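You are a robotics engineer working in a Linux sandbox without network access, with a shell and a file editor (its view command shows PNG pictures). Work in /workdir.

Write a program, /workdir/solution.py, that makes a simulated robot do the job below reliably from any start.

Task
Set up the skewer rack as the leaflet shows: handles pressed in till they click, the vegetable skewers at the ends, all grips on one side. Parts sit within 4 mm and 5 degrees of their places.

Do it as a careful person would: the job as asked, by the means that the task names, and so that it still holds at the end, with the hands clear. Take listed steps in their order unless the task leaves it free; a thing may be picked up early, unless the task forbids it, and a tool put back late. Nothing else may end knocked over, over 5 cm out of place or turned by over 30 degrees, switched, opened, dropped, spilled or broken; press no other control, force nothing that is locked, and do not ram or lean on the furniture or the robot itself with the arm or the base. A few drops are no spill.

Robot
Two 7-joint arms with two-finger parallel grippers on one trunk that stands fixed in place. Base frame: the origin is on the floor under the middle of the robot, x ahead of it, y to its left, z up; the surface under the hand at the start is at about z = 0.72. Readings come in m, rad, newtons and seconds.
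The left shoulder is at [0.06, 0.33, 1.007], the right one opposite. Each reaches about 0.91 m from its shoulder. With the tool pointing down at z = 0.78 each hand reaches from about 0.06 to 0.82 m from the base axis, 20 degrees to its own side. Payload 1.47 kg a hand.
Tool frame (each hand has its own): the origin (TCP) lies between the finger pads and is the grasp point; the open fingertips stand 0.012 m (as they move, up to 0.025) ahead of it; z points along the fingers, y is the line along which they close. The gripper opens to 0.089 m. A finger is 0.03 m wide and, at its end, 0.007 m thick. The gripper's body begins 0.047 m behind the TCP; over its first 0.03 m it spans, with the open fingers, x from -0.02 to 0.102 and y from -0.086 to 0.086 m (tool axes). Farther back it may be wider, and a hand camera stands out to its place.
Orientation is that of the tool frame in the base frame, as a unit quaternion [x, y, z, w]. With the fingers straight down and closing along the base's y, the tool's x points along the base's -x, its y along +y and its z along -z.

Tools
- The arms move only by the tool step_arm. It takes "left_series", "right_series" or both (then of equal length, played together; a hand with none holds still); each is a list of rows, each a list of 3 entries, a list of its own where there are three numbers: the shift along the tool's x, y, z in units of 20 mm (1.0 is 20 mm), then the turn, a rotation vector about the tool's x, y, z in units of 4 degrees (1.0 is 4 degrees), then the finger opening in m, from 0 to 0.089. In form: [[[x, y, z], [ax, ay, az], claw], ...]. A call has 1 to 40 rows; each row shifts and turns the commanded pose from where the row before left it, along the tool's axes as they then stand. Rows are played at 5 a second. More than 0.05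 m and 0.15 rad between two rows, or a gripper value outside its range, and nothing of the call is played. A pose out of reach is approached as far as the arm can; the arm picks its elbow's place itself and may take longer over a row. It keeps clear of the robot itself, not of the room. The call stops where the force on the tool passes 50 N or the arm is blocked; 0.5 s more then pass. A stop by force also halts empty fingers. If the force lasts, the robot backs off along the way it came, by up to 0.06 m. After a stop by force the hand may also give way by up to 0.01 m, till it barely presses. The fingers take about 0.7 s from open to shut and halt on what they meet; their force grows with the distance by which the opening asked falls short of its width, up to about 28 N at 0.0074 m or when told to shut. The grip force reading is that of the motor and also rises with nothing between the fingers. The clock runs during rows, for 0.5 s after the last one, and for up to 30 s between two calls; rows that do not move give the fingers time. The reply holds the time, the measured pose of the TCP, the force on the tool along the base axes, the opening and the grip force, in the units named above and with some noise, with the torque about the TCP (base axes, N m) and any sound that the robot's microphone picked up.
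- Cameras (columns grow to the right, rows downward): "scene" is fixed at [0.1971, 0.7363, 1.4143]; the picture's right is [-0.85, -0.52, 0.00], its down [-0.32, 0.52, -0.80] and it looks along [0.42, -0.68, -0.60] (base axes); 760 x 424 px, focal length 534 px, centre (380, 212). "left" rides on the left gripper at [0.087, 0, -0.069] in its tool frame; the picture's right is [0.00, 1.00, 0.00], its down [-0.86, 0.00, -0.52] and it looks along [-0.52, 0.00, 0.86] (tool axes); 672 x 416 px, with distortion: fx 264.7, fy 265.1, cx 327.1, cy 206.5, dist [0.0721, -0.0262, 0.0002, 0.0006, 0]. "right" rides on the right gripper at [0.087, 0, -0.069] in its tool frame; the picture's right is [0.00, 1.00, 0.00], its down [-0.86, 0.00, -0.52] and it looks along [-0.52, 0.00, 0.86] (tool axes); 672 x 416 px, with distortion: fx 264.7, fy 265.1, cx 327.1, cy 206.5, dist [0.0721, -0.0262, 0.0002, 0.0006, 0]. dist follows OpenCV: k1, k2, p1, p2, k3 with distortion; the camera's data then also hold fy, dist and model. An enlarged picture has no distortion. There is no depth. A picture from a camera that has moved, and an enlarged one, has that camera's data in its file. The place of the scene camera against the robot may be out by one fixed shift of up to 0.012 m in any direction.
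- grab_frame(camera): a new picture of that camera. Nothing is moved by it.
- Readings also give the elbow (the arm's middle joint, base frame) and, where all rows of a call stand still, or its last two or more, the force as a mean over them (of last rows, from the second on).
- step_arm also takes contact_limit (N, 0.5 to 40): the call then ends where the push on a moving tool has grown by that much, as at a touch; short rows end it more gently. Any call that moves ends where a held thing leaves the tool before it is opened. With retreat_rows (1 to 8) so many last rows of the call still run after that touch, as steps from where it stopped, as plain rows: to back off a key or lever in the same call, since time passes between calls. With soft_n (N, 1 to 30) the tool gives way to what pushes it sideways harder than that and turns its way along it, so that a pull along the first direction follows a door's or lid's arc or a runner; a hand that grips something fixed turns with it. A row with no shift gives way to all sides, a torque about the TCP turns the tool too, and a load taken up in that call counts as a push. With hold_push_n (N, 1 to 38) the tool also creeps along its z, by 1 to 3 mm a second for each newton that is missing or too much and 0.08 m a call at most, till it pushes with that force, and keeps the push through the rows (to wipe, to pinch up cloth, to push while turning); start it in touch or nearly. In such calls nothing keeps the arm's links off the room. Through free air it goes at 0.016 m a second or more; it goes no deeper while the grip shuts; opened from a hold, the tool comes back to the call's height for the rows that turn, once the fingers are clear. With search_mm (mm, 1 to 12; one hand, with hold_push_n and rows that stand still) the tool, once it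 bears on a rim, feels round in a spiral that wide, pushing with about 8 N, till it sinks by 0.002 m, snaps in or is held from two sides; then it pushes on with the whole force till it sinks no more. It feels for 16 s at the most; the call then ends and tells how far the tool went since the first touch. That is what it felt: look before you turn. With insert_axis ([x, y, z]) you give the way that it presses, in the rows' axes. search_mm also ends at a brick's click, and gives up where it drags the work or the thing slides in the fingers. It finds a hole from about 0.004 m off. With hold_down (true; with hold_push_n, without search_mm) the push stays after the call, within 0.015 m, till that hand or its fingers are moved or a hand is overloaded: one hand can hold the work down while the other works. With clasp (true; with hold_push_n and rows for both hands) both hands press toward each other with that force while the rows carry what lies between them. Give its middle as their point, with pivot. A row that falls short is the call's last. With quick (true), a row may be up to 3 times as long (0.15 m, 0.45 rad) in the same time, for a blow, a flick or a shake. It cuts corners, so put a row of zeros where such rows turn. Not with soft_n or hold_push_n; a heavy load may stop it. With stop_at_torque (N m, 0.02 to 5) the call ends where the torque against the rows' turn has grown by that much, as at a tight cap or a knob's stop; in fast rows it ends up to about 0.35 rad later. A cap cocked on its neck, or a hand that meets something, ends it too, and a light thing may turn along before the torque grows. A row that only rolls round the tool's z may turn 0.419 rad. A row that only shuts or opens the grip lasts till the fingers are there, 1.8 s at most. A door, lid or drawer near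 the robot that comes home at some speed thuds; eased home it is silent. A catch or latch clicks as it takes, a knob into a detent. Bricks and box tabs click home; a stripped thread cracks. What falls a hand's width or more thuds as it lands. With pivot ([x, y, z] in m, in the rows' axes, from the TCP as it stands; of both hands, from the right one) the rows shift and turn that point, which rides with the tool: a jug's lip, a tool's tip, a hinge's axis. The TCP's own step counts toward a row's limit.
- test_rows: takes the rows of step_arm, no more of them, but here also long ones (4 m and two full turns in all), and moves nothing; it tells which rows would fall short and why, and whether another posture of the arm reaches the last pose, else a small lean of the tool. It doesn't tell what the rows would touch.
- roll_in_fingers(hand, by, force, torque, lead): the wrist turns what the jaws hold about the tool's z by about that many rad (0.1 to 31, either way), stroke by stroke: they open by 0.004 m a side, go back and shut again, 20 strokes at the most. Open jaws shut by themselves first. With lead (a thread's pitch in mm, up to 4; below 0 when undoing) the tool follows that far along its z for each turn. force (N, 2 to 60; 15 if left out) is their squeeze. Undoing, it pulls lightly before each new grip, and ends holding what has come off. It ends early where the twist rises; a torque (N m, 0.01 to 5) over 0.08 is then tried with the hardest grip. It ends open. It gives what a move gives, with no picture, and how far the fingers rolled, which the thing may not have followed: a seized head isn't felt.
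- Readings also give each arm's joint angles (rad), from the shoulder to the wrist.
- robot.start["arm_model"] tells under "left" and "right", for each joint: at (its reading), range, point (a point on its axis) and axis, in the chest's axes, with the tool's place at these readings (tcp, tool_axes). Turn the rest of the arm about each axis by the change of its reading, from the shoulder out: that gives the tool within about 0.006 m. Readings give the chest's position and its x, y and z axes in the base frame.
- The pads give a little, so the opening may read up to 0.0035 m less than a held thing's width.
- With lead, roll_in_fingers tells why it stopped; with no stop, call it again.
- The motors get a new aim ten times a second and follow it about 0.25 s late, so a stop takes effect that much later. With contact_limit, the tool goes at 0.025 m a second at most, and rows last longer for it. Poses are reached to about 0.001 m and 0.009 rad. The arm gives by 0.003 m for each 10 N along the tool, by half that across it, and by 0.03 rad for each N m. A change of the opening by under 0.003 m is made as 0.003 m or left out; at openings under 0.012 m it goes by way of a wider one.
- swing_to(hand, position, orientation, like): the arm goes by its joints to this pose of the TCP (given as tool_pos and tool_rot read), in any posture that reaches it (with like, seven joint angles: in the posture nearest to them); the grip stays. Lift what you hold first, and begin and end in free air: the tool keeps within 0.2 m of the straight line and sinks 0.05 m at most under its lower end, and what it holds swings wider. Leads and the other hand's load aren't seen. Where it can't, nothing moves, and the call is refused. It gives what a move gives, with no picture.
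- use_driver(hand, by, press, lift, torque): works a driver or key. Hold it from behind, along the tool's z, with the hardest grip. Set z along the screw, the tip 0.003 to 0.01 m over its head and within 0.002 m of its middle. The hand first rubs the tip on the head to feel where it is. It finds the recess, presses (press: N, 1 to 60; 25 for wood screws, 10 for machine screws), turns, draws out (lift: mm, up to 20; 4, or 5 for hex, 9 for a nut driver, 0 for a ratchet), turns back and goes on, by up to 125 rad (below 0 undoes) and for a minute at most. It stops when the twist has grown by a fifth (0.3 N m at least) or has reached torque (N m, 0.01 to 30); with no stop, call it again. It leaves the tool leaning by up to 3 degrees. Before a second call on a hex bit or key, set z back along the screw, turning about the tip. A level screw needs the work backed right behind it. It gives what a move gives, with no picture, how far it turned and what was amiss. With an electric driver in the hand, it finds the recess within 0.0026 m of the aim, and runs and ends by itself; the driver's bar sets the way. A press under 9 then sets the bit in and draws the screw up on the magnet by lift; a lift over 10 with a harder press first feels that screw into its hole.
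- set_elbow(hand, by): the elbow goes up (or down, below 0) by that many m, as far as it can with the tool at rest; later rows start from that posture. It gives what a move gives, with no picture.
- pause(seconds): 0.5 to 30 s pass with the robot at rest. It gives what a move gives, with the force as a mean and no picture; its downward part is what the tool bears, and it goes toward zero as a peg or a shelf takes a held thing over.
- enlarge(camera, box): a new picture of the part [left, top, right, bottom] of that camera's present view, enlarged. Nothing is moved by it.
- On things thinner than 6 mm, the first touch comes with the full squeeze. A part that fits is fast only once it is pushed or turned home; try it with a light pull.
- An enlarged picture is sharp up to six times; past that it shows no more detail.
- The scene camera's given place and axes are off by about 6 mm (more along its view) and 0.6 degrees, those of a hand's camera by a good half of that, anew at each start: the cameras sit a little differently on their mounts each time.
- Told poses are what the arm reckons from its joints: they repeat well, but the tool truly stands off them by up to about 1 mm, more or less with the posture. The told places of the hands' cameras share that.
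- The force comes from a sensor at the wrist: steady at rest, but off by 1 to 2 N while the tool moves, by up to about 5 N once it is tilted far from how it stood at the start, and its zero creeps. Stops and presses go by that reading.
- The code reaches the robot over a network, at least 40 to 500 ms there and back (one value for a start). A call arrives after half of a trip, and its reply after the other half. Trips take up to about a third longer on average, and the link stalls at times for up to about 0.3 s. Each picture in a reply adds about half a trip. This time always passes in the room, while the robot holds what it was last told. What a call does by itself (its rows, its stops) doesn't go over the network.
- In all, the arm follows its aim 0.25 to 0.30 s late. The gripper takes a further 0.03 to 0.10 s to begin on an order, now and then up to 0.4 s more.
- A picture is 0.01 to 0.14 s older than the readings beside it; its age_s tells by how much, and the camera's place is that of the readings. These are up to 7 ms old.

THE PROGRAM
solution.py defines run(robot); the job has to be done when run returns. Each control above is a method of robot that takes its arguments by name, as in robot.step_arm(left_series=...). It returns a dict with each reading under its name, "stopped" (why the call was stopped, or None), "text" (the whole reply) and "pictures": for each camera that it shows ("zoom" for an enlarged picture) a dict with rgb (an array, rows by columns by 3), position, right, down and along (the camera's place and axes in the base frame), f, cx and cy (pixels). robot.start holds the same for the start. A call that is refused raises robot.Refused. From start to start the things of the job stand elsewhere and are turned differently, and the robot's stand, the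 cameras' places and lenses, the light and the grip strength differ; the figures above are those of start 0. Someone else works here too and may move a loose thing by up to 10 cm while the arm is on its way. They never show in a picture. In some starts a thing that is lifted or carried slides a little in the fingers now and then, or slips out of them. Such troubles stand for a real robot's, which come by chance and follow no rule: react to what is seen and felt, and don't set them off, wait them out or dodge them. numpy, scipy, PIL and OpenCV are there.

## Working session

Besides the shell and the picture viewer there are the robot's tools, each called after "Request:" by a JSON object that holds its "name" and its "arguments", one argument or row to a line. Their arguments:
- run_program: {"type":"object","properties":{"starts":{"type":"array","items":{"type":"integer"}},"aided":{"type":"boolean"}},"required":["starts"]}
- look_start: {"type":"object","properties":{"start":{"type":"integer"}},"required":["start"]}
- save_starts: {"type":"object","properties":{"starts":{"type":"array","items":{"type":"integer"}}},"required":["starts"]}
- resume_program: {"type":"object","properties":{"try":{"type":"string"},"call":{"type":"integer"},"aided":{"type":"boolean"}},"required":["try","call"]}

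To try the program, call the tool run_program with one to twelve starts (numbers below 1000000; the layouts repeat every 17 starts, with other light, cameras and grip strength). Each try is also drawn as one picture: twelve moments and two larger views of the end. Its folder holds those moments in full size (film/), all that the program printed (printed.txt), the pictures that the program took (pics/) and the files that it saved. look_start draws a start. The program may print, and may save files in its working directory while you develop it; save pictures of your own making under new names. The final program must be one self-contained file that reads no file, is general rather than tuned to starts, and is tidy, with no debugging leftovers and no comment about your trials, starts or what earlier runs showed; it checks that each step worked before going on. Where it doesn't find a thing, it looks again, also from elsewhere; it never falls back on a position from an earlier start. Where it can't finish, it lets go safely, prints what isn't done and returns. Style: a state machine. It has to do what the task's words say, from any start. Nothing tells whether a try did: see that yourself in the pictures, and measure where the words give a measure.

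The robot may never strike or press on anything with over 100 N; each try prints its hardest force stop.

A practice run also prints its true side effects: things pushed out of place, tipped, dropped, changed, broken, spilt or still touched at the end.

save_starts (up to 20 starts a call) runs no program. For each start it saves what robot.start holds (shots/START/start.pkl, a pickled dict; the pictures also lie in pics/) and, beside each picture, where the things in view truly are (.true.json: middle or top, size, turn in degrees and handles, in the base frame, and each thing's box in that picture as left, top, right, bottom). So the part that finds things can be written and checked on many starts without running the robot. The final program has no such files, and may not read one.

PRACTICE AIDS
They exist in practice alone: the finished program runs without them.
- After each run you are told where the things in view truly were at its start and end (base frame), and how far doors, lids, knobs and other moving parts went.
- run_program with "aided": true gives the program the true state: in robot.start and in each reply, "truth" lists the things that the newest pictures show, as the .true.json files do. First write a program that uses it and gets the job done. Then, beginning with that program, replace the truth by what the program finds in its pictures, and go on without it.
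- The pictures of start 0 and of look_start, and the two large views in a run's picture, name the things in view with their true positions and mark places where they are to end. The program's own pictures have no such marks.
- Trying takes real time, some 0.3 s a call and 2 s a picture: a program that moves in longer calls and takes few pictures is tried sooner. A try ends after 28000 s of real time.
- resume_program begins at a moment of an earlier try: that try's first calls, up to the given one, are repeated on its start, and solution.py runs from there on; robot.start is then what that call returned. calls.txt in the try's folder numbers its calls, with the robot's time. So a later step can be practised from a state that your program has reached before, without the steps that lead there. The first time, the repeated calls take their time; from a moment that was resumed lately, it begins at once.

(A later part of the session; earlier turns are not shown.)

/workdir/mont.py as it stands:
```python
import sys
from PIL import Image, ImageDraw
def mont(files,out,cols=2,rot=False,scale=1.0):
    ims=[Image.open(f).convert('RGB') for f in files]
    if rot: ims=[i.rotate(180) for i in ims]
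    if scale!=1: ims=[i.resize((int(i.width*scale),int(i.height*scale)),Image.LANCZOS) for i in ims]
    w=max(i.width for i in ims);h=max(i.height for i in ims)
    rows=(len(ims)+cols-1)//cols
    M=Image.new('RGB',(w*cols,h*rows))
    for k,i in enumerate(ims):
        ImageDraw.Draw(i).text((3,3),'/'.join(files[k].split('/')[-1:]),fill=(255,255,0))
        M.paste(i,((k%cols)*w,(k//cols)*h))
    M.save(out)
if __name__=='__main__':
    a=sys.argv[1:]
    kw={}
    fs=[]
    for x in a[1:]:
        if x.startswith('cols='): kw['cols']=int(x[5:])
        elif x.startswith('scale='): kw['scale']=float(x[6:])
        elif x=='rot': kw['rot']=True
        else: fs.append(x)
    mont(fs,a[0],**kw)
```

View /workdir/v/a.png

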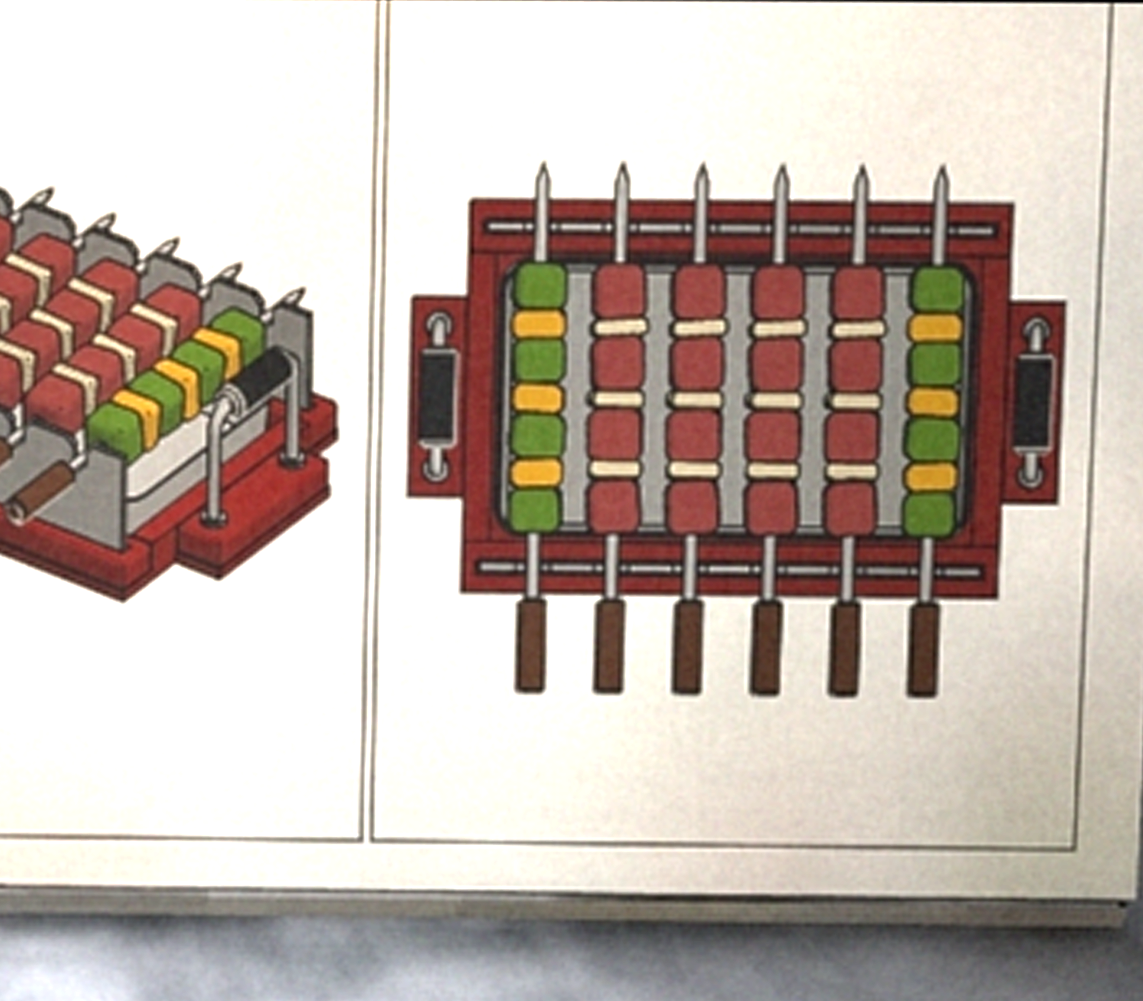

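```bash
cd /workdir; cat > dev/lib0.py <<'E'
import numpy as np, pickle, time
from scipy.spatial.transform import Rotation as Rot
R0=np.array([[-1,0,0],[0,1,0],[0,0,-1.]])
CAM=np.array([0.087,0,-0.069])
def down(yaw=0.0, pitch=0.0, roll=0.0):
    return Rot.from_euler('ZYX',[yaw,pitch,roll],degrees=True).as_matrix()@R0
class Arm:
    def __init__(s,robot,side):
        s.r=robot; s.side=side; s.upd(robot.start); s.claw=0.089; s.yaw=0;s.pitch=0;s.roll=0
        s.cp=s.p.copy(); s.cR=s.R.copy()
    def upd(s,rep):
        s.p=np.array(rep[s.side+'_tool_pos']); s.R=Rot.from_quat(rep[s.side+'_tool_rot']).as_matrix(); s.rep=rep
    def go(s,p=None,yaw=None,pitch=None,roll=None,step=0.04,claw=None,still=0,tag='',**kw):
        p=np.array(s.cp if p is None else p,float)
        if yaw is None: yaw=s.yaw
        if pitch is None: pitch=s.pitch
        if roll is None: roll=s.roll
        if claw is not None: s.claw=claw
        a0=np.array([s.yaw,s.pitch,s.roll],float);a1=np.array([yaw,pitch,roll],float)
        n=int(max(1,np.ceil(np.linalg.norm(p-s.cp)/step),np.ceil(np.linalg.norm(a1-a0)/7)))
        rows=[];Rc=s.cR
        for i in range(n):
            Rn=down(*(a0+(a1-a0)*(i+1)/n))
            rv=Rot.from_matrix(Rc.T@Rn).as_rotvec()
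            if np.linalg.norm(rv)>0.149: rv*=0.149/np.linalg.norm(rv)
            rows.append([(Rc.T@(p-s.cp)/n/0.02).tolist(),(np.degrees(rv)/4).tolist(),s.claw])
            Rc=Rc@Rot.from_rotvec(rv).as_matrix()
        rows+=[[[0,0,0],[0,0,0],s.claw]]*still
        for k in range(0,len(rows),40):
            rep=s.r.step_arm(**{s.side+'_series':rows[k:k+40]},**kw)
            if rep['stopped']: break
        s.upd(rep); s.yaw,s.pitch,s.roll=a1
        R=down(*a1)
        if rep['stopped'] or 'hold_push_n' in kw:
            d=p-s.cp
            s.cp=s.cp+d*((s.p-s.cp)@d)/(d@d) if d@d>1e-8 and 'hold_push_n' not in kw else s.p.copy()
            s.cR=R
        else: s.cp=p; s.cR=Rc
        extra={k:v for k,v in rep.items() if not k.startswith(('left','right','chest')) and k not in('text','t','truth','pictures','stopped')}
        print(tag,s.side[0],np.round(s.p,4),a1,'err',np.round((s.p-p)*1000,1),np.round(np.degrees(Rot.from_matrix(R.T@s.R).as_rotvec()),2),'F',rep[s.side+'_wrist_force'],'T',rep[s.side+'_ft_torque'],'w',rep[s.side+'_width'],rep[s.side+'_finger_force'],'t',rep['t'],(rep['stopped'] or '')[:200],extra or '')
        return rep
    def look(s,target,dist,yaw,pitch=31,roll=0):
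        R=down(yaw,pitch,roll)
        ax=R@np.array([-0.52,0,0.856])
        return s.go(np.array(target)-ax*dist-R@CAM,yaw,pitch,roll,still=2)
    def shot(s,zoom=None,at=None):
        if zoom is None: return s.r.grab_frame(camera=s.side)
        c=np.array([327.,206.])
        if at is not None:
            q=s.R.T@(np.array(at)-s.p)-CAM
            d=q@[-0.517,0,0.856]
            c=c+264.7*np.array([q[1],q@[-0.856,0,-0.517]])/d
        w,h=336/zoom,208/zoom
        c=np.clip(c,[w,h],[672-w,416-h])
        return s.r.enlarge(camera=s.side,box=[int(c[0]-w),int(c[1]-h),int(c[0]+w),int(c[1]+h)])
def tr(rep,name):
    for t in rep.get('truth',[]):
        if name in t['name']: print('   TRUE',t['name'],t['centre'],t['yaw'],t['tilt'],t['foot_top_z'])
def uv(a): return np.array([np.cos(np.radians(a)),np.sin(np.radians(a)),0])
E
cat > dev/t.py <<'E'
def run(robot):
    L=Arm(robot,'left'); R=Arm(robot,'right')
    Z=np.array([0,0,1.])
    R.go([0.35,-0.45,1.04],0)
    B=np.array([0.5250,0.0348,0])
    def see(name):
        L.shot(); rep=robot.enlarge(camera='scene',box=[300,150,540,330]); tr(robot.grab_frame(camera='scene'),name)
    # pan
    g=np.array([0.802,0.237,0])-0.057*uv(-2)
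    L.go(g+0.85*Z,88,claw=0.02); L.go(g+0.759*Z,step=0.015,still=2); L.go(claw=0,still=3,tag='grip')
    L.go(g+0.86*Z,step=0.015,still=3,tag='lift'); see('pan')
    g=B+[0,0.057,0]
    L.go(g+0.86*Z,0,still=3);L.go(g+0.80*Z,0,still=3); see('pan')
    L.go(g+0.755*Z,step=0.003,contact_limit=4,tag='down'); L.go(still=3); see('pan')
    L.go(claw=0.015,still=3); L.go(g+0.86*Z,step=0.015); see('pan')
    H=np.array([0.5942,0.273,0]); ey=uv(5.8); ex=uv(95.8)
    for k,(off,sy) in enumerate([(0.057,-1),(0.002,1)]):
        g=H+off*ey
        L.go(g+0.88*Z,95.8,claw=0.025); L.go(g+0.785*Z,step=0.015,still=2); L.go(claw=0,still=3,tag='grip')
        L.go(g+0.88*Z,step=0.015,still=3,tag='lift'); see('rail')
        g=B+[0,sy*0.071,0]
        L.go(g+0.88*Z,0,still=1); L.go(g+0.806*Z,still=3); see('rail')
        L.go(g+0.775*Z,step=0.003,contact_limit=5,tag='down'); L.go(still=3); 
        L.go(claw=0.02,still=3); L.go(g+0.88*Z,step=0.015); see('rail')
    for k,(off,sx) in enumerate([(0.06,1),(-0.06,-1)]):
        g=H-0.056*ey+off*ex
        L.go(g+0.89*Z,95.8,claw=0.04); L.go(g+0.80*Z,step=0.015,still=2); L.go(claw=0,still=3,tag='grip')
        L.go(g+0.89*Z,step=0.015,still=3,tag='lift'); see('handle')
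        g=B+[sx*0.128,0,0]
        L.go(g+0.89*Z,90,still=1); L.go(g+0.82*Z,still=3); see('handle')
        rep=L.go(g+0.795*Z,step=0.002,contact_limit=4,tag='down'); L.go(still=3); tr(robot.grab_frame(camera='scene'),'handle')
        for i in range(8):
            rep=L.go(L.cp-0.002*Z,step=0.001,still=2,tag='press')
            if rep['left_wrist_force'][2]>36: break
        see('handle')
        print(rep['text'])
        L.go(claw=0.04,still=3); L.go(g+0.89*Z,step=0.015); see('handle')
    L.go([0.42,0.40,1.0],90)
    for (x,y,a,sx) in [(0.625,-0.213,-1,0.017),(0.627,-0.172,-1,0.085)]:
        g=np.array([x,y,0])-0.091*uv(a)
        R.go(g+0.85*Z,a,claw=0.028); R.go(g+0.753*Z,step=0.015,still=2); R.shot(); R.go(claw=0,still=3,tag='grip'); R.shot()
        R.go(g+0.86*Z,step=0.015,still=3,tag='lift'); tr(R.shot(),'skewer')
        g=B+[sx,-0.103,0]
        R.go(g+0.87*Z,a,still=1); R.go(g+0.87*Z,-270,still=1); R.go(g+0.82*Z,still=3); tr(R.shot(),'skewer');robot.enlarge(camera='scene',box=[300,150,540,330])
        R.go(g+0.785*Z,step=0.002,contact_limit=2,tag='down'); R.go(still=3); tr(R.shot(),'skewer')
        R.go(claw=0.025,still=3); R.go(g+0.88*Z,step=0.015); tr(R.shot(),'skewer');robot.enlarge(camera='scene',box=[300,150,540,330])
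    R.go([0.35,-0.45,1.04],-180)
    g=B+[-0.128,0,0]
    L.go(g+0.89*Z,90,claw=0.04); L.go(g+0.805*Z,step=0.015,still=2); L.go(claw=0,still=3,tag='grip')
    g=g+[-0.09,0,0]
    L.go(g+0.805*Z,step=0.008,tag='drag')
    L.go(claw=0.04,still=3); L.go(g+0.95*Z,step=0.015); see('')
E
cat dev/lib0.py dev/t.py > solution.py
```

```text
(no output)
```

Request:
{"name": "run_program", "arguments": {
  "starts": [10],
  "aided": true
}}

```text
start 10: the program ran to its end; ended at 257 s after 172 calls; force stops 0; side effects: none; picture: runs/005_start10/film.png
truly, at the start (base frame, m): skewer rack base middle [0.524, 0.035, 0.731], turned 0.0 degrees; drip pan middle [0.801, 0.237, 0.733], turned -92.0 degrees; notched rail middle [0.595, 0.273, 0.756], turned -84.0 degrees; notched rail middle [0.65, 0.278, 0.756], turned -84.0 degrees; vegetable skewer middle [0.627, -0.172, 0.737], turned -91.0 degrees; lamb skewer middle [0.628, -0.13, 0.737], turned -93.0 degrees; lamb skewer middle [0.625, -0.213, 0.737], turned -91.0 degrees; lamb skewer middle [0.621, -0.335, 0.737], turned -92.0 degrees; lamb skewer middle [0.624, -0.254, 0.737], turned -91.0 degrees; vegetable skewer middle [0.623, -0.294, 0.737], turned -92.0 degrees; rack handle middle [0.531, 0.327, 0.765], turned 6.0 degrees; rack handle middle [0.543, 0.208, 0.765], turned 6.0 degrees; skewer platter middle [0.628, -0.233, 0.725], turned -92.0 degrees; rail holder middle [0.593, 0.273, 0.73], turned -84.0 degrees
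truly, at the end (base frame, m): skewer rack base middle [0.443, 0.037, 0.731], turned 0.0 degrees; drip pan middle [0.443, 0.037, 0.741], turned -179.0 degrees; notched rail middle [0.443, 0.107, 0.758], turned -180.0 degrees; notched rail middle [0.444, -0.034, 0.758], turned -180.0 degrees; vegetable skewer middle [0.529, 0.025, 0.778], turned 0.0 degrees; lamb skewer middle [0.628, -0.13, 0.737], turned -93.0 degrees; lamb skewer middle [0.46, 0.026, 0.778], turned 1.0 degrees; lamb skewer middle [0.621, -0.335, 0.737], turned -92.0 degrees; lamb skewer middle [0.624, -0.254, 0.737], turned -91.0 degrees; vegetable skewer middle [0.623, -0.294, 0.737], turned -92.0 degrees; rack handle middle [0.571, 0.037, 0.767], turned 1.0 degrees; rack handle middle [0.315, 0.036, 0.767], turned 0.0 degrees; rail holder middle [0.592, 0.273, 0.73], turned -84.0 degrees
 0.1 t 234.9  
   TRUE skewer rack base [0.524, 0.035, 0.731] 0.0 0 [0.72, 0.742]
   TRUE vegetable skewer [0.61, 0.023, 0.778] 0.0 0 [0.766, 0.79]
   TRUE lamb skewer [0.628, -0.13, 0.737] -93.0 0 [0.725, 0.749]
   TRUE lamb skewer [0.541, 0.024, 0.778] 0.0 0 [0.766, 0.79]
   TRUE lamb skewer [0.621, -0.335, 0.737] -92.0 0 [0.725, 0.749]
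   TRUE lamb skewer [0.624, -0.254, 0.737] -91.0 0 [0.725, 0.749]
   TRUE vegetable skewer [0.623, -0.294, 0.737] -92.0 0 [0.725, 0.749]
   TRUE skewer platter [0.628, -0.233, 0.725] -92.0 0 [0.72, 0.73]
   TRUE skewer rack leaflet [1.007, 0.027, 0.838] -92.0 0 [0.72, 0.956]
 r [ 0.3489 -0.4492  1.0392] [-180.    0.    0.] err [-1.1  0.8 -0.8] [-0.34  0.34  0.11] F [-0.2, 0.0, -0.1] T [0.0, -0.03, -0.01] w 0.0247 0.0 t 239.4  
 l [0.3972 0.0357 0.8899] [90.  0.  0.] err [ 0.2  0.9 -0.1] [ 0.08  0.08 -0.  ] F [-0.3, -0.2, -0.1] T [0.03, -0.06, 0.01] w 0.0399 0.2 t 242.9  
 l [0.3969 0.0342 0.8048] [90.  0.  0.] err [-0.1 -0.6 -0.2] [ 0.08  0.08 -0.  ] F [-0.4, -0.3, -0.2] T [0.04, -0.07, 0.0] w 0.0399 0.0 t 246.1  
grip l [0.3964 0.0342 0.8047] [90.  0.  0.] err [-0.6 -0.6 -0.3] [0.   0.16 0.08] F [-2.4, 0.0, 0.0] T [0.01, 0.05, 0.01] w 0.0156 27.7 t 248.0  
drag l [0.3153 0.0344 0.8044] [90.  0.  0.] err [ 8.3 -0.4 -0.6] [ 0.57  0.24 -0.49] F [15.4, 0.3, -0.3] T [0.15, -0.18, 0.0] w 0.0156 28.5 t 251.1  
 l [0.3154 0.0345 0.8043] [90.  0.  0.] err [ 8.4 -0.3 -0.7] [ 0.57  0.24 -0.49] F [-0.1, -0.3, -0.1] T [0.05, -0.01, 0.0] w 0.0403 0.1 t 253.4  
 l [0.3064 0.0348 0.9496] [90.  0.  0.] err [-0.6  0.  -0.4] [ 0.24  0.08 -0.  ] F [-0.1, -0.5, -0.1] T [0.08, -0.02, 0.0] w 0.0403 0.0 t 256.1  
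   TRUE skewer rack base [0.443, 0.037, 0.731] 0.0 0 [0.72, 0.742]
   TRUE drip pan [0.443, 0.037, 0.741] -179.0 0 [0.728, 0.754]
   TRUE notched rail [0.443, 0.107, 0.758] -180.0 0 [0.728, 0.788]
   TRUE notched rail [0.444, -0.034, 0.758] -180.0 0 [0.728, 0.788]
   TRUE vegetable skewer [0.529, 0.025, 0.778] 0.0 0 [0.766, 0.79]
   TRUE lamb skewer [0.628, -0.13, 0.737] -93.0 0 [0.725, 0.749]
   TRUE lamb skewer [0.46, 0.026, 0.778] 1.0 0 [0.766, 0.79]
   TRUE lamb skewer [0.621, -0.335, 0.737] -92.0 0 [0.725, 0.749]
   TRUE lamb skewer [0.624, -0.254, 0.737] -91.0 0 [0.725, 0.749]
   TRUE vegetable skewer [0.623, -0.294, 0.737] -92.0 0 [0.725, 0.749]
   TRUE rack handle [0.571, 0.037, 0.767] 1.0 0 [0.73, 0.805]
   TRUE rack handle [0.315, 0.036, 0.767] 0.0 0 [0.73, 0.805]
   TRUE rail holder [0.592, 0.273, 0.73] -84.0 0 [0.72, 0.74]
```

```bash
cd /workdir; grep -v -E 'TRUE (lamb|vege|skewer)' runs/005_start10/printed.txt | grep -v -E '^(left|right|chest)' | sed 's/stopped in row \([0-9]*\) (\(left\|right\) hand): the force on the tool changed by as much.*tool got/STOP/' | cut -c1-230 | head -130
```

```text
 r [ 0.3488 -0.4499  1.0398] [0. 0. 0.] err [-1.2  0.1 -0.2] [ 0.   -0.34  0.  ] F [-0.1, -0.1, 0.0] T [0.01, -0.01, 0.0] w 0.0889 0.0 t 2.3  
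 l [0.7449 0.2396 0.8492] [88.  0.  0.] err [-0.1  0.6 -0.8] [-0.24 -0.08 -0.06] F [-0.1, -0.2, -0.1] T [0.04, -0.02, -0.01] w 0.0198 0.0 t 5.7  
 l [0.7455 0.2395 0.7586] [88.  0.  0.] err [ 0.5  0.5 -0.4] [-0.09 -0.24  0.11] F [-0.1, 0.1, 0.3] T [-0.01, -0.02, 0.0] w 0.0198 0.0 t 8.2  
grip l [0.7459 0.2393 0.7596] [88.  0.  0.] err [0.9 0.3 0.6] [ 0.4  -0.25 -0.06] F [-0.6, 0.7, 1.4] T [-0.01, -0.26, 0.05] w 0.0034 25.7 t 9.9  
lift l [0.7449 0.2386 0.8597] [88.  0.  0.] err [-0.1 -0.4 -0.3] [-0.33 -0.16  0.11] F [-0.2, -0.2, -2.1] T [0.02, 0.08, 0.0] w 0.0027 25.3 t 12.6  
   TRUE drip pan [0.8, 0.236, 0.829] -92.0 5 [0.81, 0.847]
 l [0.5255 0.0916 0.8601] [0. 0. 0.] err [ 0.5 -0.2  0.1] [ 0.   -0.11 -0.11] F [-0.1, -0.3, -1.8] T [0.14, -0.04, -0.01] w 0.0027 25.1 t 17.2  
 l [0.5245 0.0925 0.7991] [0. 0. 0.] err [-0.5  0.7 -0.9] [ 0.   -0.11 -0.11] F [-0.2, 0.0, -2.1] T [0.1, -0.03, 0.0] w 0.0027 25.6 t 18.9  
   TRUE drip pan [0.524, 0.037, 0.768] -180.0 5 [0.75, 0.787]
down l [0.5251 0.0915 0.7705] [0. 0. 0.] err [ 0.1 -0.3 15.5] [ 0.57 -0.23 -0.11] F [0.0, -0.9, 0.1] T [-0.06, -0.09, -0.03] w 0.003 25.1 t 22.9 STOP"}
 l [0.525  0.0915 0.7706] [0. 0. 0.] err [ 0.  -0.3  0.1] [ 0.46 -0.23 -0.23] F [-0.8, -0.1, 0.5] T [-0.11, -0.23, -0.06] w 0.003 25.0 t 24.4  
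   TRUE drip pan [0.524, 0.036, 0.743] -180.0 2 [0.728, 0.758]
 l [0.5251 0.0913 0.7697] [0. 0. 0.] err [ 0.1 -0.5 -0.8] [ 0.   -0.11 -0.23] F [0.0, 0.0, -0.3] T [0.0, -0.01, 0.0] w 0.0148 0.1 t 26.8  
 l [0.5249 0.0924 0.8597] [0. 0. 0.] err [-0.1  0.6 -0.3] [ 0.   -0.11 -0.23] F [0.1, 0.0, -0.7] T [0.0, 0.01, -0.01] w 0.0148 0.0 t 28.7  
   TRUE drip pan [0.524, 0.036, 0.741] -180.0 0 [0.728, 0.754]
 l [0.6506 0.2789 0.8789] [95.8  0.   0. ] err [-0.3  0.1 -1.1] [-0.08  0.08  0.21] F [-0.1, -0.5, -0.2] T [0.07, -0.03, -0.01] w 0.0247 0.1 t 32.9  
 l [0.6509 0.279  0.7841] [95.8  0.   0. ] err [-0.   0.2 -0.9] [-0.09  0.08 -0.2 ] F [-0.5, -0.2, -0.3] T [0.03, -0.07, 0.0] w 0.0247 0.0 t 35.4  
grip l [0.6505 0.2789 0.7842] [95.8  0.   0. ] err [-0.4  0.1 -0.8] [-0.25  0.07  0.12] F [-1.5, -0.5, 0.4] T [0.28, 0.09, -0.07] w 0.003 25.5 t 37.1  
lift l [0.6512 0.2787 0.8786] [95.8  0.   0. ] err [ 0.3 -0.1 -1.4] [-0.08  0.08 -0.11] F [-0.3, -0.4, -3.1] T [0.06, -0.05, -0.01] w 0.0027 25.5 t 39.8  
   TRUE notched rail [0.595, 0.273, 0.756] -84.0 0 [0.726, 0.786]
   TRUE notched rail [0.651, 0.278, 0.851] -84.0 0 [0.82, 0.881]
   TRUE rail holder [0.593, 0.273, 0.73] -84.0 0 [0.72, 0.74]
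 l [ 0.5244 -0.0365  0.879 ] [0. 0. 0.] err [-0.6 -0.3 -1. ] [-0.11 -0.11  0.  ] F [-0.3, -0.1, -3.0] T [0.02, -0.05, 0.0] w 0.0027 25.5 t 44.2  
 l [ 0.5242 -0.0362  0.8047] [0. 0. 0.] err [-0.8 -0.  -1.3] [-0.11 -0.11 -0.11] F [-0.2, -0.6, -2.9] T [0.1, -0.04, 0.0] w 0.0027 25.5 t 45.9  
   TRUE notched rail [0.595, 0.273, 0.756] -84.0 0 [0.726, 0.786]
   TRUE notched rail [0.524, -0.036, 0.777] -180.0 0 [0.746, 0.807]
   TRUE rail holder [0.593, 0.273, 0.73] -84.0 0 [0.72, 0.74]
down l [ 0.5246 -0.0364  0.786 ] [0. 0. 0.] err [-0.4 -0.2 11. ] [-0.11 -0.11  0.  ] F [-0.4, 0.0, -2.3] T [0.03, 0.04, -0.03] w 0.0027 25.6 t 49.1 STOP"}
 l [ 0.5248 -0.0364  0.7861] [0. 0. 0.] err [-0.2 -0.2  0.1] [-0.11 -0.11  0.  ] F [0.0, 0.0, -2.8] T [0.04, 0.02, -0.03] w 0.0027 25.4 t 50.8  
 l [ 0.5247 -0.0364  0.786 ] [0. 0. 0.] err [-0.3 -0.2  0. ] [-0.23 -0.11  0.  ] F [0.0, -0.3, 0.0] T [0.05, 0.0, 0.0] w 0.0201 0.0 t 52.5  
 l [ 0.5241 -0.0364  0.88  ] [0. 0. 0.] err [-0.9 -0.2  0. ] [-0.11 -0.11  0.  ] F [0.1, -0.3, -0.4] T [0.05, 0.02, 0.0] w 0.0201 0.0 t 54.6  
   TRUE notched rail [0.595, 0.273, 0.756] -84.0 0 [0.726, 0.786]
   TRUE notched rail [0.524, -0.036, 0.758] 180.0 0 [0.728, 0.788]
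   TRUE rail holder [0.593, 0.273, 0.73] -84.0 0 [0.72, 0.74]
 l [0.5963 0.2725 0.8794] [95.8  0.   0. ] err [ 0.1 -0.7 -0.6] [-0.01  0.16  0.12] F [0.1, -0.4, -0.2] T [0.05, 0.01, 0.0] w 0.0247 0.0 t 58.8  
 l [0.5964 0.2731 0.7846] [95.8  0.   0. ] err [ 0.2 -0.1 -0.4] [0.16 0.01 0.21] F [-0.1, -0.2, 0.0] T [0.03, -0.02, -0.01] w 0.0247 0.1 t 61.3  
grip l [0.596  0.2731 0.7845] [95.8  0.   0. ] err [-0.2 -0.1 -0.5] [-0.16 -0.01  0.21] F [-1.3, -0.2, 0.0] T [-0.02, 0.06, -0.03] w 0.0027 25.2 t 63.2  
lift l [0.5964 0.2735 0.8793] [95.8  0.   0. ] err [ 0.2  0.3 -0.7] [0.   0.   0.21] F [-0.1, -0.4, -3.4] T [0.06, -0.02, 0.0] w 0.0027 25.7 t 65.9  
   TRUE notched rail [0.596, 0.273, 0.851] -84.0 0 [0.821, 0.881]
   TRUE notched rail [0.524, -0.036, 0.758] 180.0 0 [0.728, 0.788]
   TRUE rail holder [0.593, 0.273, 0.73] -84.0 0 [0.72, 0.74]
 l [0.525  0.1056 0.8798] [0. 0. 0.] err [ 0.  -0.2 -0.2] [-0.11 -0.11 -0.34] F [0.0, -0.1, -2.7] T [0.01, 0.0, 0.0] w 0.0027 25.4 t 70.3  
 l [0.5244 0.1061 0.8061] [0. 0. 0.] err [-0.6  0.3  0.1] [-0.11  0.   -0.34] F [0.0, -0.1, -2.7] T [0.02, -0.01, 0.01] w 0.0027 25.6 t 72.0  
   TRUE notched rail [0.524, 0.106, 0.778] -180.0 0 [0.747, 0.808]
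   TRUE notched rail [0.524, -0.036, 0.758] 180.0 0 [0.728, 0.788]
   TRUE rail holder [0.593, 0.273, 0.73] -84.0 0 [0.72, 0.74]
down l [0.525  0.1059 0.7868] [0. 0. 0.] err [ 0.   0.1 11.8] [0. 0. 0.] F [-0.1, 0.1, -2.8] T [-0.04, -0.01, -0.01] w 0.0027 25.6 t 75.2 STOP"}
 l [0.5251 0.1059 0.7868] [0. 0. 0.] err [0.1 0.1 0. ] [ 0.   -0.11  0.  ] F [-0.2, -0.4, -3.0] T [0.01, 0.0, -0.06] w 0.0027 25.5 t 76.6  
 l [0.5251 0.1059 0.7867] [0. 0. 0.] err [ 0.1  0.1 -0.1] [ 0.   -0.11  0.  ] F [-0.2, -0.4, 0.0] T [0.06, -0.03, 0.0] w 0.0201 0.0 t 78.3  
 l [0.5242 0.106  0.8795] [0. 0. 0.] err [-0.8  0.2 -0.5] [ 0.   -0.11  0.  ] F [0.0, -0.1, -0.3] T [0.02, 0.0, -0.01] w 0.0201 0.0 t 80.4  
   TRUE notched rail [0.525, 0.106, 0.758] -180.0 0 [0.728, 0.788]
   TRUE notched rail [0.524, -0.036, 0.758] 180.0 0 [0.728, 0.788]
   TRUE rail holder [0.593, 0.273, 0.73] -84.0 0 [0.72, 0.74]
 l [0.5319 0.3274 0.8898] [95.8  0.   0. ] err [-0.5  0.4 -0.2] [0.08 0.08 0.05] F [-0.1, -0.2, -0.4] T [0.04, -0.02, 0.0] w 0.0399 0.1 t 84.6  
 l [0.5321 0.3274 0.7992] [95.8  0.   0. ] err [-0.3  0.4 -0.8] [0.08 0.09 0.12] F [0.3, -0.1, 0.0] T [0.02, 0.04, 0.01] w 0.0399 0.0 t 86.9  
grip l [0.5321 0.3274 0.7993] [95.8  0.   0. ] err [-0.3  0.4 -0.7] [0.08 0.09 0.12] F [0.0, -0.3, 0.0] T [0.05, -0.04, 0.01] w 0.0156 27.6 t 88.8  
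lift l [0.5322 0.3276 0.8893] [95.8  0.   0. ] err [-0.2  0.6 -0.7] [0.08 0.09 0.12] F [0.0, -0.2, -0.6] T [0.04, 0.0, -0.01] w 0.0156 27.6 t 91.3  
   TRUE rack handle [0.532, 0.327, 0.855] 6.0 1 [0.817, 0.893]
   TRUE rack handle [0.543, 0.208, 0.765] 6.0 0 [0.727, 0.803]
 l [0.6517 0.0349 0.8891] [90.  0.  0.] err [-1.3  0.1 -0.9] [ 0.    0.16 -0.16] F [0.1, -0.4, -0.6] T [0.05, 0.01, 0.0] w 0.0156 28.0 t 94.7  
 l [0.6523 0.0348 0.8193] [90.  0.  0.] err [-0.7  0.  -0.7] [ 0.    0.16 -0.16] F [-0.1, 0.1, -0.6] T [-0.01, -0.02, 0.0] w 0.0156 28.1 t 96.3  
   TRUE rack handle [0.652, 0.034, 0.785] 0.0 1 [0.747, 0.823]
   TRUE rack handle [0.543, 0.208, 0.765] 6.0 0 [0.727, 0.803]
down l [0.6527 0.0351 0.8026] [90.  0.  0.] err [-0.3  0.3  7.6] [ 0.    0.16 -0.16] F [0.1, -0.2, -0.2] T [0.0, -0.02, 0.0] w 0.0156 28.0 t 99.9 STOP"}
 l [0.6528 0.0352 0.8026] [90.  0.  0.] err [-0.2  0.4  0. ] [ 0.    0.16 -0.16] F [-0.3, -0.1, -0.2] T [0.02, -0.04, 0.0] w 0.0156 28.4 t 101.4  
   TRUE rack handle [0.652, 0.035, 0.769] 0.0 0 [0.731, 0.806]
   TRUE rack handle [0.543, 0.208, 0.765] 6.0 0 [0.727, 0.803]
press l [0.653  0.035  0.8025] [90.  0.  0.] err [0.  0.2 1.9] [ 0.    0.16 -0.  ] F [-1.3, 0.7, 2.7] T [0.01, 0.04, -0.03] w 0.0156 27.8 t 103.3  
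press l [0.6532 0.0348 0.8024] [90.  0.  0.] err [0.2 0.  3.8] [-0.08  0.24  0.08] F [-3.3, 1.3, 5.5] T [0.07, 0.12, -0.08] w 0.0156 28.2 t 105.0  
press l [0.6534 0.0346 0.8025] [90.  0.  0.] err [ 0.4 -0.2  5.9] [-0.08  0.24  0.08] F [-4.2, 1.9, 8.3] T [0.11, 0.24, -0.08] w 0.0156 28.0 t 106.7  
press l [0.6535 0.0345 0.8024] [90.  0.  0.] err [ 0.5 -0.3  7.8] [ 0.08  0.24 -0.  ] F [-4.3, 2.5, 10.6] T [0.11, 0.21, -0.07] w 0.0156 27.9 t 108.4  
press l [0.6549 0.0347 0.8017] [90.  0.  0.] err [ 1.9 -0.1  9.1] [ 0.24  0.24 -0.08] F [-3.8, 2.7, 12.1] T [0.11, 0.14, -0.03] w 0.0156 27.8 t 110.1  
press l [0.6552 0.0348 0.8014] [90.  0.  0.] err [ 2.2  0.  10.8] [ 0.49  0.32 -0.16] F [-2.3, 1.7, 14.2] T [0.11, 0.14, -0.01] w 0.0156 27.3 t 111.8  
press l [0.6545 0.0351 0.8011] [90.  0.  0.] err [ 1.5  0.3 12.5] [ 0.65  0.32 -0.  ] F [-8.7, 4.9, 17.8] T [0.09, -0.04, -0.07] w 0.0156 27.8 t 113.5  {'heard': 'snap'}
press l [0.6546 0.0351 0.8011] [90.  0.  0.] err [ 1.6  0.3 14.5] [ 0.57  0.41 -0.  ] F [-9.4, 5.6, 20.9] T [0.1, 0.11, -0.07] w 0.0156 28.2 t 115.2  
   TRUE rack handle [0.653, 0.035, 0.768] 0.0 2 [0.729, 0.806]
   TRUE rack handle [0.543, 0.208, 0.765] 6.0 0 [0.727, 0.803]
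t: 115.2
 l [0.6531 0.0348 0.8008] [90.  0.  0.] err [ 0.1  0.  14.2] [ 0.81  0.32 -0.  ] F [0.3, -0.1, -0.2] T [0.02, 0.03, 0.0] w 0.0399 0.1 t 118.4  
 l [0.6527 0.035  0.889 ] [90.  0.  0.] err [-0.3  0.2 -1. ] [ 0.24 -0.08 -0.08] F [0.0, 0.0, -0.4] T [0.0, -0.01, 0.0] w 0.0399 0.0 t 120.5  
   TRUE rack handle [0.652, 0.035, 0.767] 0.0 0 [0.73, 0.805]
   TRUE rack handle [0.543, 0.208, 0.765] 6.0 0 [0.727, 0.803]
 l [0.5439 0.2075 0.889 ] [95.8  0.   0. ] err [-0.7 -0.1 -1. ] [0.08 0.09 0.12] F [0.0, -0.1, -0.1] T [0.02, 0.01, -0.01] w 0.0399 0.0 t 123.9  
 l [0.5448 0.207  0.7995] [95.8  0.   0. ] err [ 0.2 -0.6 -0.5] [0.08 0.09 0.12] F [0.1, 0.3, 0.0] T [-0.04, 0.01, 0.0] w 0.0399 0.1 t 126.2  
grip l [0.5449 0.2071 0.7996] [95.8  0.   0. ] err [ 0.3 -0.5 -0.4] [0.07 0.25 0.12] F [0.3, -0.1, 0.2] T [0.01, -0.01, 0.0] w 0.0156 27.9 t 128.1  
lift l [0.5443 0.207  0.8895] [95.8  0.   0. ] err [-0.3 -0.6 -0.5] [0.08 0.09 0.12] F [-0.1, -0.1, -0.6] T [0.01, -0.03, -0.01] w 0.0156 27.7 t 130.6  
   TRUE rack handle [0.652, 0.035, 0.767] 0.0 0 [0.73, 0.805]
   TRUE rack handle [0.543, 0.208, 0.855] 6.0 2 [0.817, 0.893]
 l [0.3963 0.0347 0.889 ] [90.  0.  0.] err [-0.7 -0.1 -1. ] [-0.16  0.32  0.16] F [0.1, -0.2, -0.6] T [0.03, 0.01, 0.0] w 0.0156 28.0 t 133.6  
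 l [0.3966 0.0342 0.8192] [90.  0.  0.] err [-0.4 -0.6 -0.8] [ 0.08 -0.08 -0.  ] F [-0.2, 0.1, -0.6] T [-0.02, -0.03, 0.0] w 0.0156 28.1 t 135.3  
   TRUE rack handle [0.652, 0.035, 0.767] 0.0 0 [0.73, 0.805]
   TRUE rack handle [0.396, 0.035, 0.785] 0.0 2 [0.747, 0.823]
down l [0.3973 0.0342 0.8025] [90.  0.  0.] err [ 0.3 -0.6  7.5] [ 0.08 -0.08 -0.  ] F [0.2, -0.2, 0.5] T [0.07, -0.02, 0.0] w 0.0156 27.3 t 138.8 STOP"}
 l [0.3974 0.0346 0.8024] [90.  0.  0.] err [ 0.4 -0.2 -0.1] [ 0.16 -0.    0.08] F [-0.3, -0.7, 1.9] T [-0.01, -0.02, 0.0] w 0.0156 28.0 t 141.1  
   TRUE rack handle [0.652, 0.035, 0.767] 0.0 0 [0.73, 0.805]
   TRUE rack handle [0.397, 0.036, 0.769] 0.0 1 [0.73, 0.807]
press l [0.3972 0.0348 0.8023] [90.  0.  0.] err [0.2 0.  1.8] [ 0.16 -0.   -0.  ] F [0.7, 0.2, 4.6] T [0.04, -0.02, -0.01] w 0.0156 28.2 t 143.0  
press l [0.3972 0.0341 0.8024] [90.  0.  0.] err [ 0.2 -0.7  3.9] [ 0.16 -0.   -0.  ] F [-0.4, 1.0, 8.5] T [0.11, 0.01, 0.01] w 0.0156 28.0 t 144.7  
press l [0.3974 0.0342 0.8023] [90.  0.  0.] err [ 0.4 -0.6  5.8] [ 0.16 -0.   -0.  ] F [-1.4, 1.5, 12.2] T [0.09, 0.08, -0.01] w 0.0156 28.0 t 146.4  
press l [0.3963 0.0348 0.8013] [90.  0.  0.] err [-0.7  0.   6.8] [ 0.24  0.08 -0.  ] F [-6.0, 5.7, 18.7] T [0.03, 0.04, -0.02] w 0.0156 27.8 t 148.1  {'heard': 'snap'}
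press l [0.3963 0.0348 0.8013] [90.  0.  0.] err [-0.7  0.   8.8] [ 0.24  0.08 -0.  ] F [-7.7, 7.2, 22.9] T [0.07, 0.06, -0.01] w 0.0156 27.8 t 149.8  
press l [0.3963 0.0347 0.8013] [90.  0.  0.] err [-0.7 -0.1 10.8] [ 0.24  0.08 -0.  ] F [-9.5, 8.6, 27.6] T [0.09, 0.06, -0.01] w 0.0156 27.8 t 151.5  
press l [0.3963 0.0347 0.8013] [90.  0.  0.] err [-0.7 -0.1 12.8] [ 0.24  0.08 -0.  ] F [-11.1, 10.1, 31.8] T [0.13, 0.12, -0.02] w 0.0156 28.0 t 153.2  
press l [0.3963 0.0347 0.801 ] [90.  0.  0.] err [-0.7 -0.1 14.5] [ 0.32  0.32 -0.  ] F [-12.9, 11.4, 36.1] T [0.1, 0.11, -0.02] w 0.0156 27.9 t 154.9  
   TRUE rack handle [0.652, 0.035, 0.767] 0.0 0 [0.73, 0.805]
   TRUE rack handle [0.396, 0.035, 0.767] 0.0 0 [0.73, 0.805]
t: 154.9
 l [0.3962 0.0347 0.801 ] [90.  0.  0.] err [-0.8 -0.1 14.5] [ 0.41  0.41 -0.  ] F [0.2, 0.2, 0.2] T [-0.03, 0.03, 0.0] w 0.0399 0.1 t 158.3  
 l [0.3966 0.0353 0.8893] [90.  0.  0.] err [-0.4  0.5 -0.7] [0.08 0.08 0.16] F [0.0, 0.0, 0.0] T [0.0, 0.0, -0.01] w 0.0399 0.1 t 160.4  
   TRUE rack handle [0.652, 0.035, 0.767] 0.0 0 [0.73, 0.805]
   TRUE rack handle [0.396, 0.036, 0.767] 0.0 0 [0.73, 0.805]
 l [0.4197 0.4004 0.9984] [90.  0.  0.] err [-0.3  0.4 -1.6] [ 0.08  0.24 -0.  ] F [-0.2, -0.2, -0.2] T [0.02, -0.04, 0.0] w 0.0399 0.1 t 163.8  
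 r [ 0.533  -0.2108  0.8496] [-1.  0.  0.] err [-1.   0.6 -0.4] [0.12 0.23 0.03] F [-0.2, 0.0, -0.3] T [-0.01, -0.04, 0.0] w 0.0281 0.0 t 166.5  
 r [ 0.5333 -0.2114  0.7525] [-1.  0.  0.] err [-0.7  0.  -0.5] [0.12 0.11 0.03] F [-0.3, -0.2, 0.0] T [0.03, -0.04, -0.01] w 0.0281 0.1 t 169.0  
grip r [ 0.5332 -0.2113  0.7525] [-1.  0.  0.] err [-0.8  0.1 -0.5] [0.12 0.11 0.03] F [-0.1, -0.1, 0.1] T [0.02, -0.02, -0.01] w 0.0099 27.8 t 171.1  
lift r [ 0.5325 -0.2115  0.8601] [-1.  0.  0.] err [-1.5 -0.1  0.1] [-0.   -0.11  0.03] F [-0.1, 0.0, -0.7] T [0.01, 0.07, -0.01] w 0.0099 27.5 t 174.2  
 r [ 0.5406 -0.0675  0.8695] [-1.  0.  0.] err [-1.4  0.7 -0.5] [-0.   -0.11  0.03] F [-0.1, -0.1, -0.8] T [0.02, 0.06, -0.01] w 0.0099 27.9 t 176.1  
 r [ 0.5413 -0.0689  0.8699] [-270.    0.    0.] err [-0.7 -0.7 -0.1] [ 0.    0.   -0.16] F [0.2, -0.1, -0.8] T [-0.07, 0.03, -0.01] w 0.0099 28.0 t 184.8  
 r [ 0.5409 -0.0681  0.8197] [-270.    0.    0.] err [-1.1  0.1 -0.3] [ 0.    0.   -0.16] F [-0.1, 0.0, -1.0] T [-0.08, -0.01, -0.01] w 0.0099 27.9 t 186.5  
down r [ 0.541  -0.0679  0.7937] [-270.    0.    0.] err [-1.   0.3  8.7] [ 0.    0.   -0.16] F [0.1, -0.2, 0.5] T [-0.01, 0.0, -0.01] w 0.0099 28.1 t 190.9 STOP"}
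 r [ 0.541  -0.0679  0.7937] [-270.    0.    0.] err [-1.   0.3  0. ] [ 0.    0.   -0.16] F [0.1, -0.2, 0.2] T [-0.02, 0.01, -0.01] w 0.0099 27.6 t 192.4  
 r [ 0.5412 -0.0688  0.7937] [-270.    0.    0.] err [-0.8 -0.6  0. ] [ 0.    0.   -0.16] F [0.0, 0.0, -0.1] T [0.0, 0.0, -0.01] w 0.0247 0.1 t 194.3  
 r [ 0.5403 -0.068   0.8799] [-270.    0.    0.] err [-1.7  0.2 -0.1] [ 0.    0.   -0.16] F [0.0, -0.2, -0.3] T [0.03, -0.01, -0.01] w 0.0247 0.1 t 196.2  
 r [ 0.5349 -0.1701  0.849 ] [-1.  0.  0.] err [-1.1  0.3 -1. ] [-0.35 -0.34 -0.08] F [0.0, -0.1, -0.1] T [0.02, 0.01, -0.01] w 0.0281 0.1 t 205.2  
 r [ 0.5352 -0.1706  0.7516] [-1.  0.  0.] err [-0.8 -0.2 -1.4] [-0.23 -0.23  0.03] F [-0.1, -0.1, 0.0] T [0.01, -0.02, 0.0] w 0.0281 0.1 t 207.7  
grip r [ 0.5352 -0.1705  0.7516] [-1.  0.  0.] err [-0.8 -0.1 -1.4] [ 0.34 -0.35  0.03] F [0.1, 0.1, 0.0] T [0.0, 0.0, -0.01] w 0.0106 27.7 t 209.8  
lift r [ 0.5352 -0.1705  0.859 ] [-1.  0.  0.] err [-0.8 -0.1 -1. ] [ 0.34 -0.23  0.15] F [-0.1, -0.2, -0.8] T [0.03, 0.04, -0.01] w 0.0106 27.7 t 212.9  
 r [ 0.6094 -0.0681  0.8682] [-1.  0.  0.] err [-0.6  0.1 -1.8] [ 0.11 -0.    0.15] F [0.3, -0.1, -0.5] T [0.02, 0.1, -0.01] w 0.0106 28.0 t 214.8  
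 r [ 0.6083 -0.0684  0.8685] [-270.    0.    0.] err [-1.7 -0.2 -1.5] [0.08 0.24 0.08] F [-0.1, -0.1, -0.6] T [-0.04, -0.02, -0.01] w 0.0106 28.0 t 223.5  
 r [ 0.6093 -0.0682  0.8185] [-270.    0.    0.] err [-0.7  0.  -1.5] [0.08 0.24 0.  ] F [0.1, -0.1, -0.7] T [-0.04, 0.01, -0.01] w 0.0106 27.6 t 225.2  
```

View /workdir/runs/005_start10/film.png

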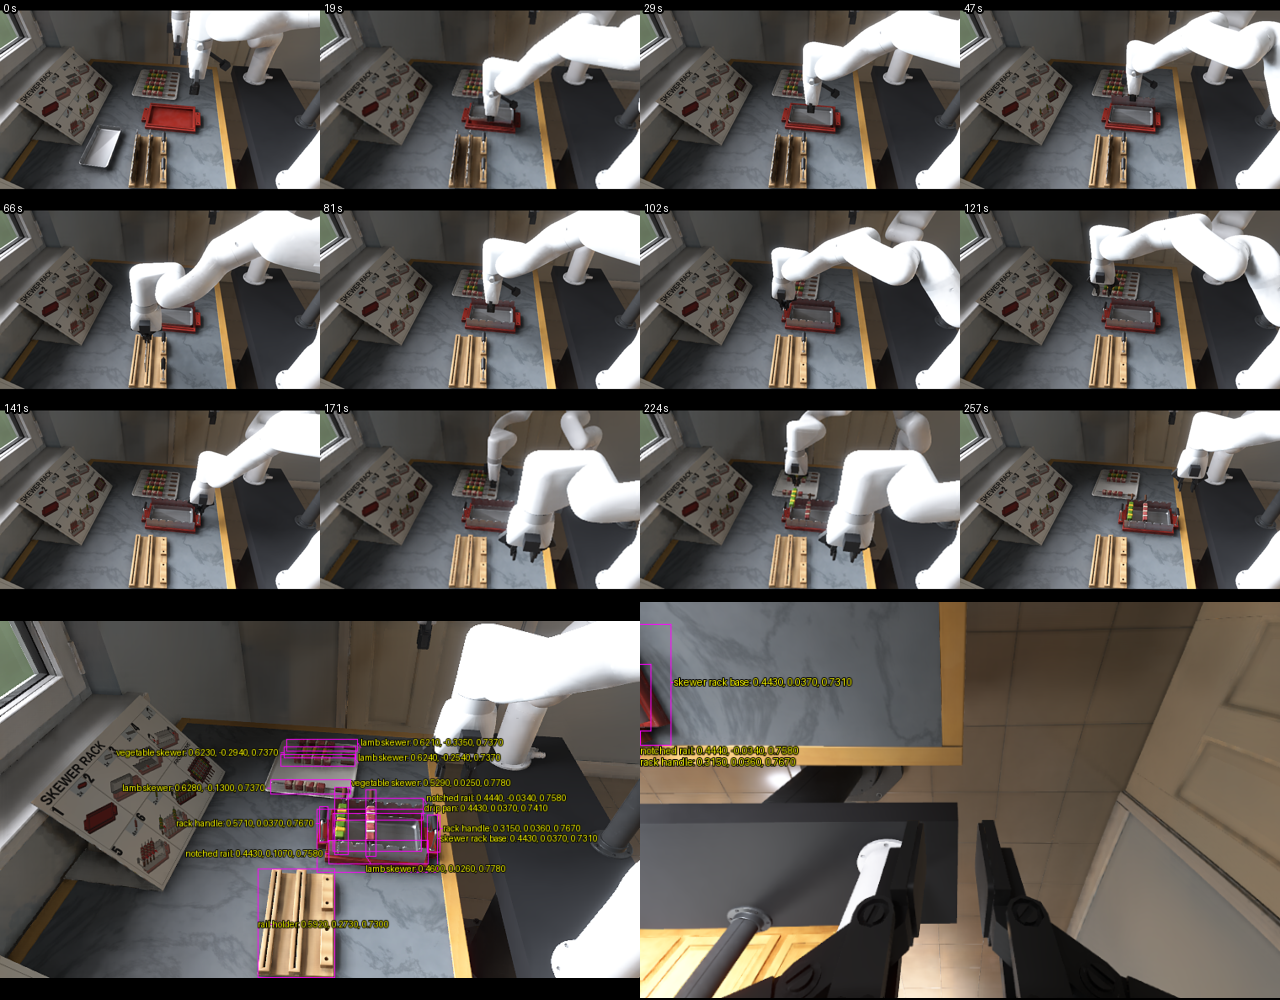

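```bash
cd /workdir; P=runs/005_start10/pics; ls $P/*_left.png $P/*_right.png | xargs -n1 basename | tr '\n' ' '; L=($(ls $P/*_left.png)); python3 mont.py v/a.png ${L[1]} ${L[2]} ${L[5]} ${L[6]} ${L[11]} ${L[12]}
```

```text
000_left.png 000_right.png 008_left.png 014_left.png 019_left.png 025_left.png 033_left.png 039_left.png 047_left.png 055_left.png 061_left.png 069_left.png 077_left.png 082_left.png 098_left.png 103_left.png 111_left.png 116_left.png 131_left.png 136_left.png 142_right.png 145_right.png 147_right.png 152_right.png 156_right.png 160_right.png 165_right.png 167_right.png 169_right.png 174_right.png 178_right.png 181_right.png 192_left.png 
```

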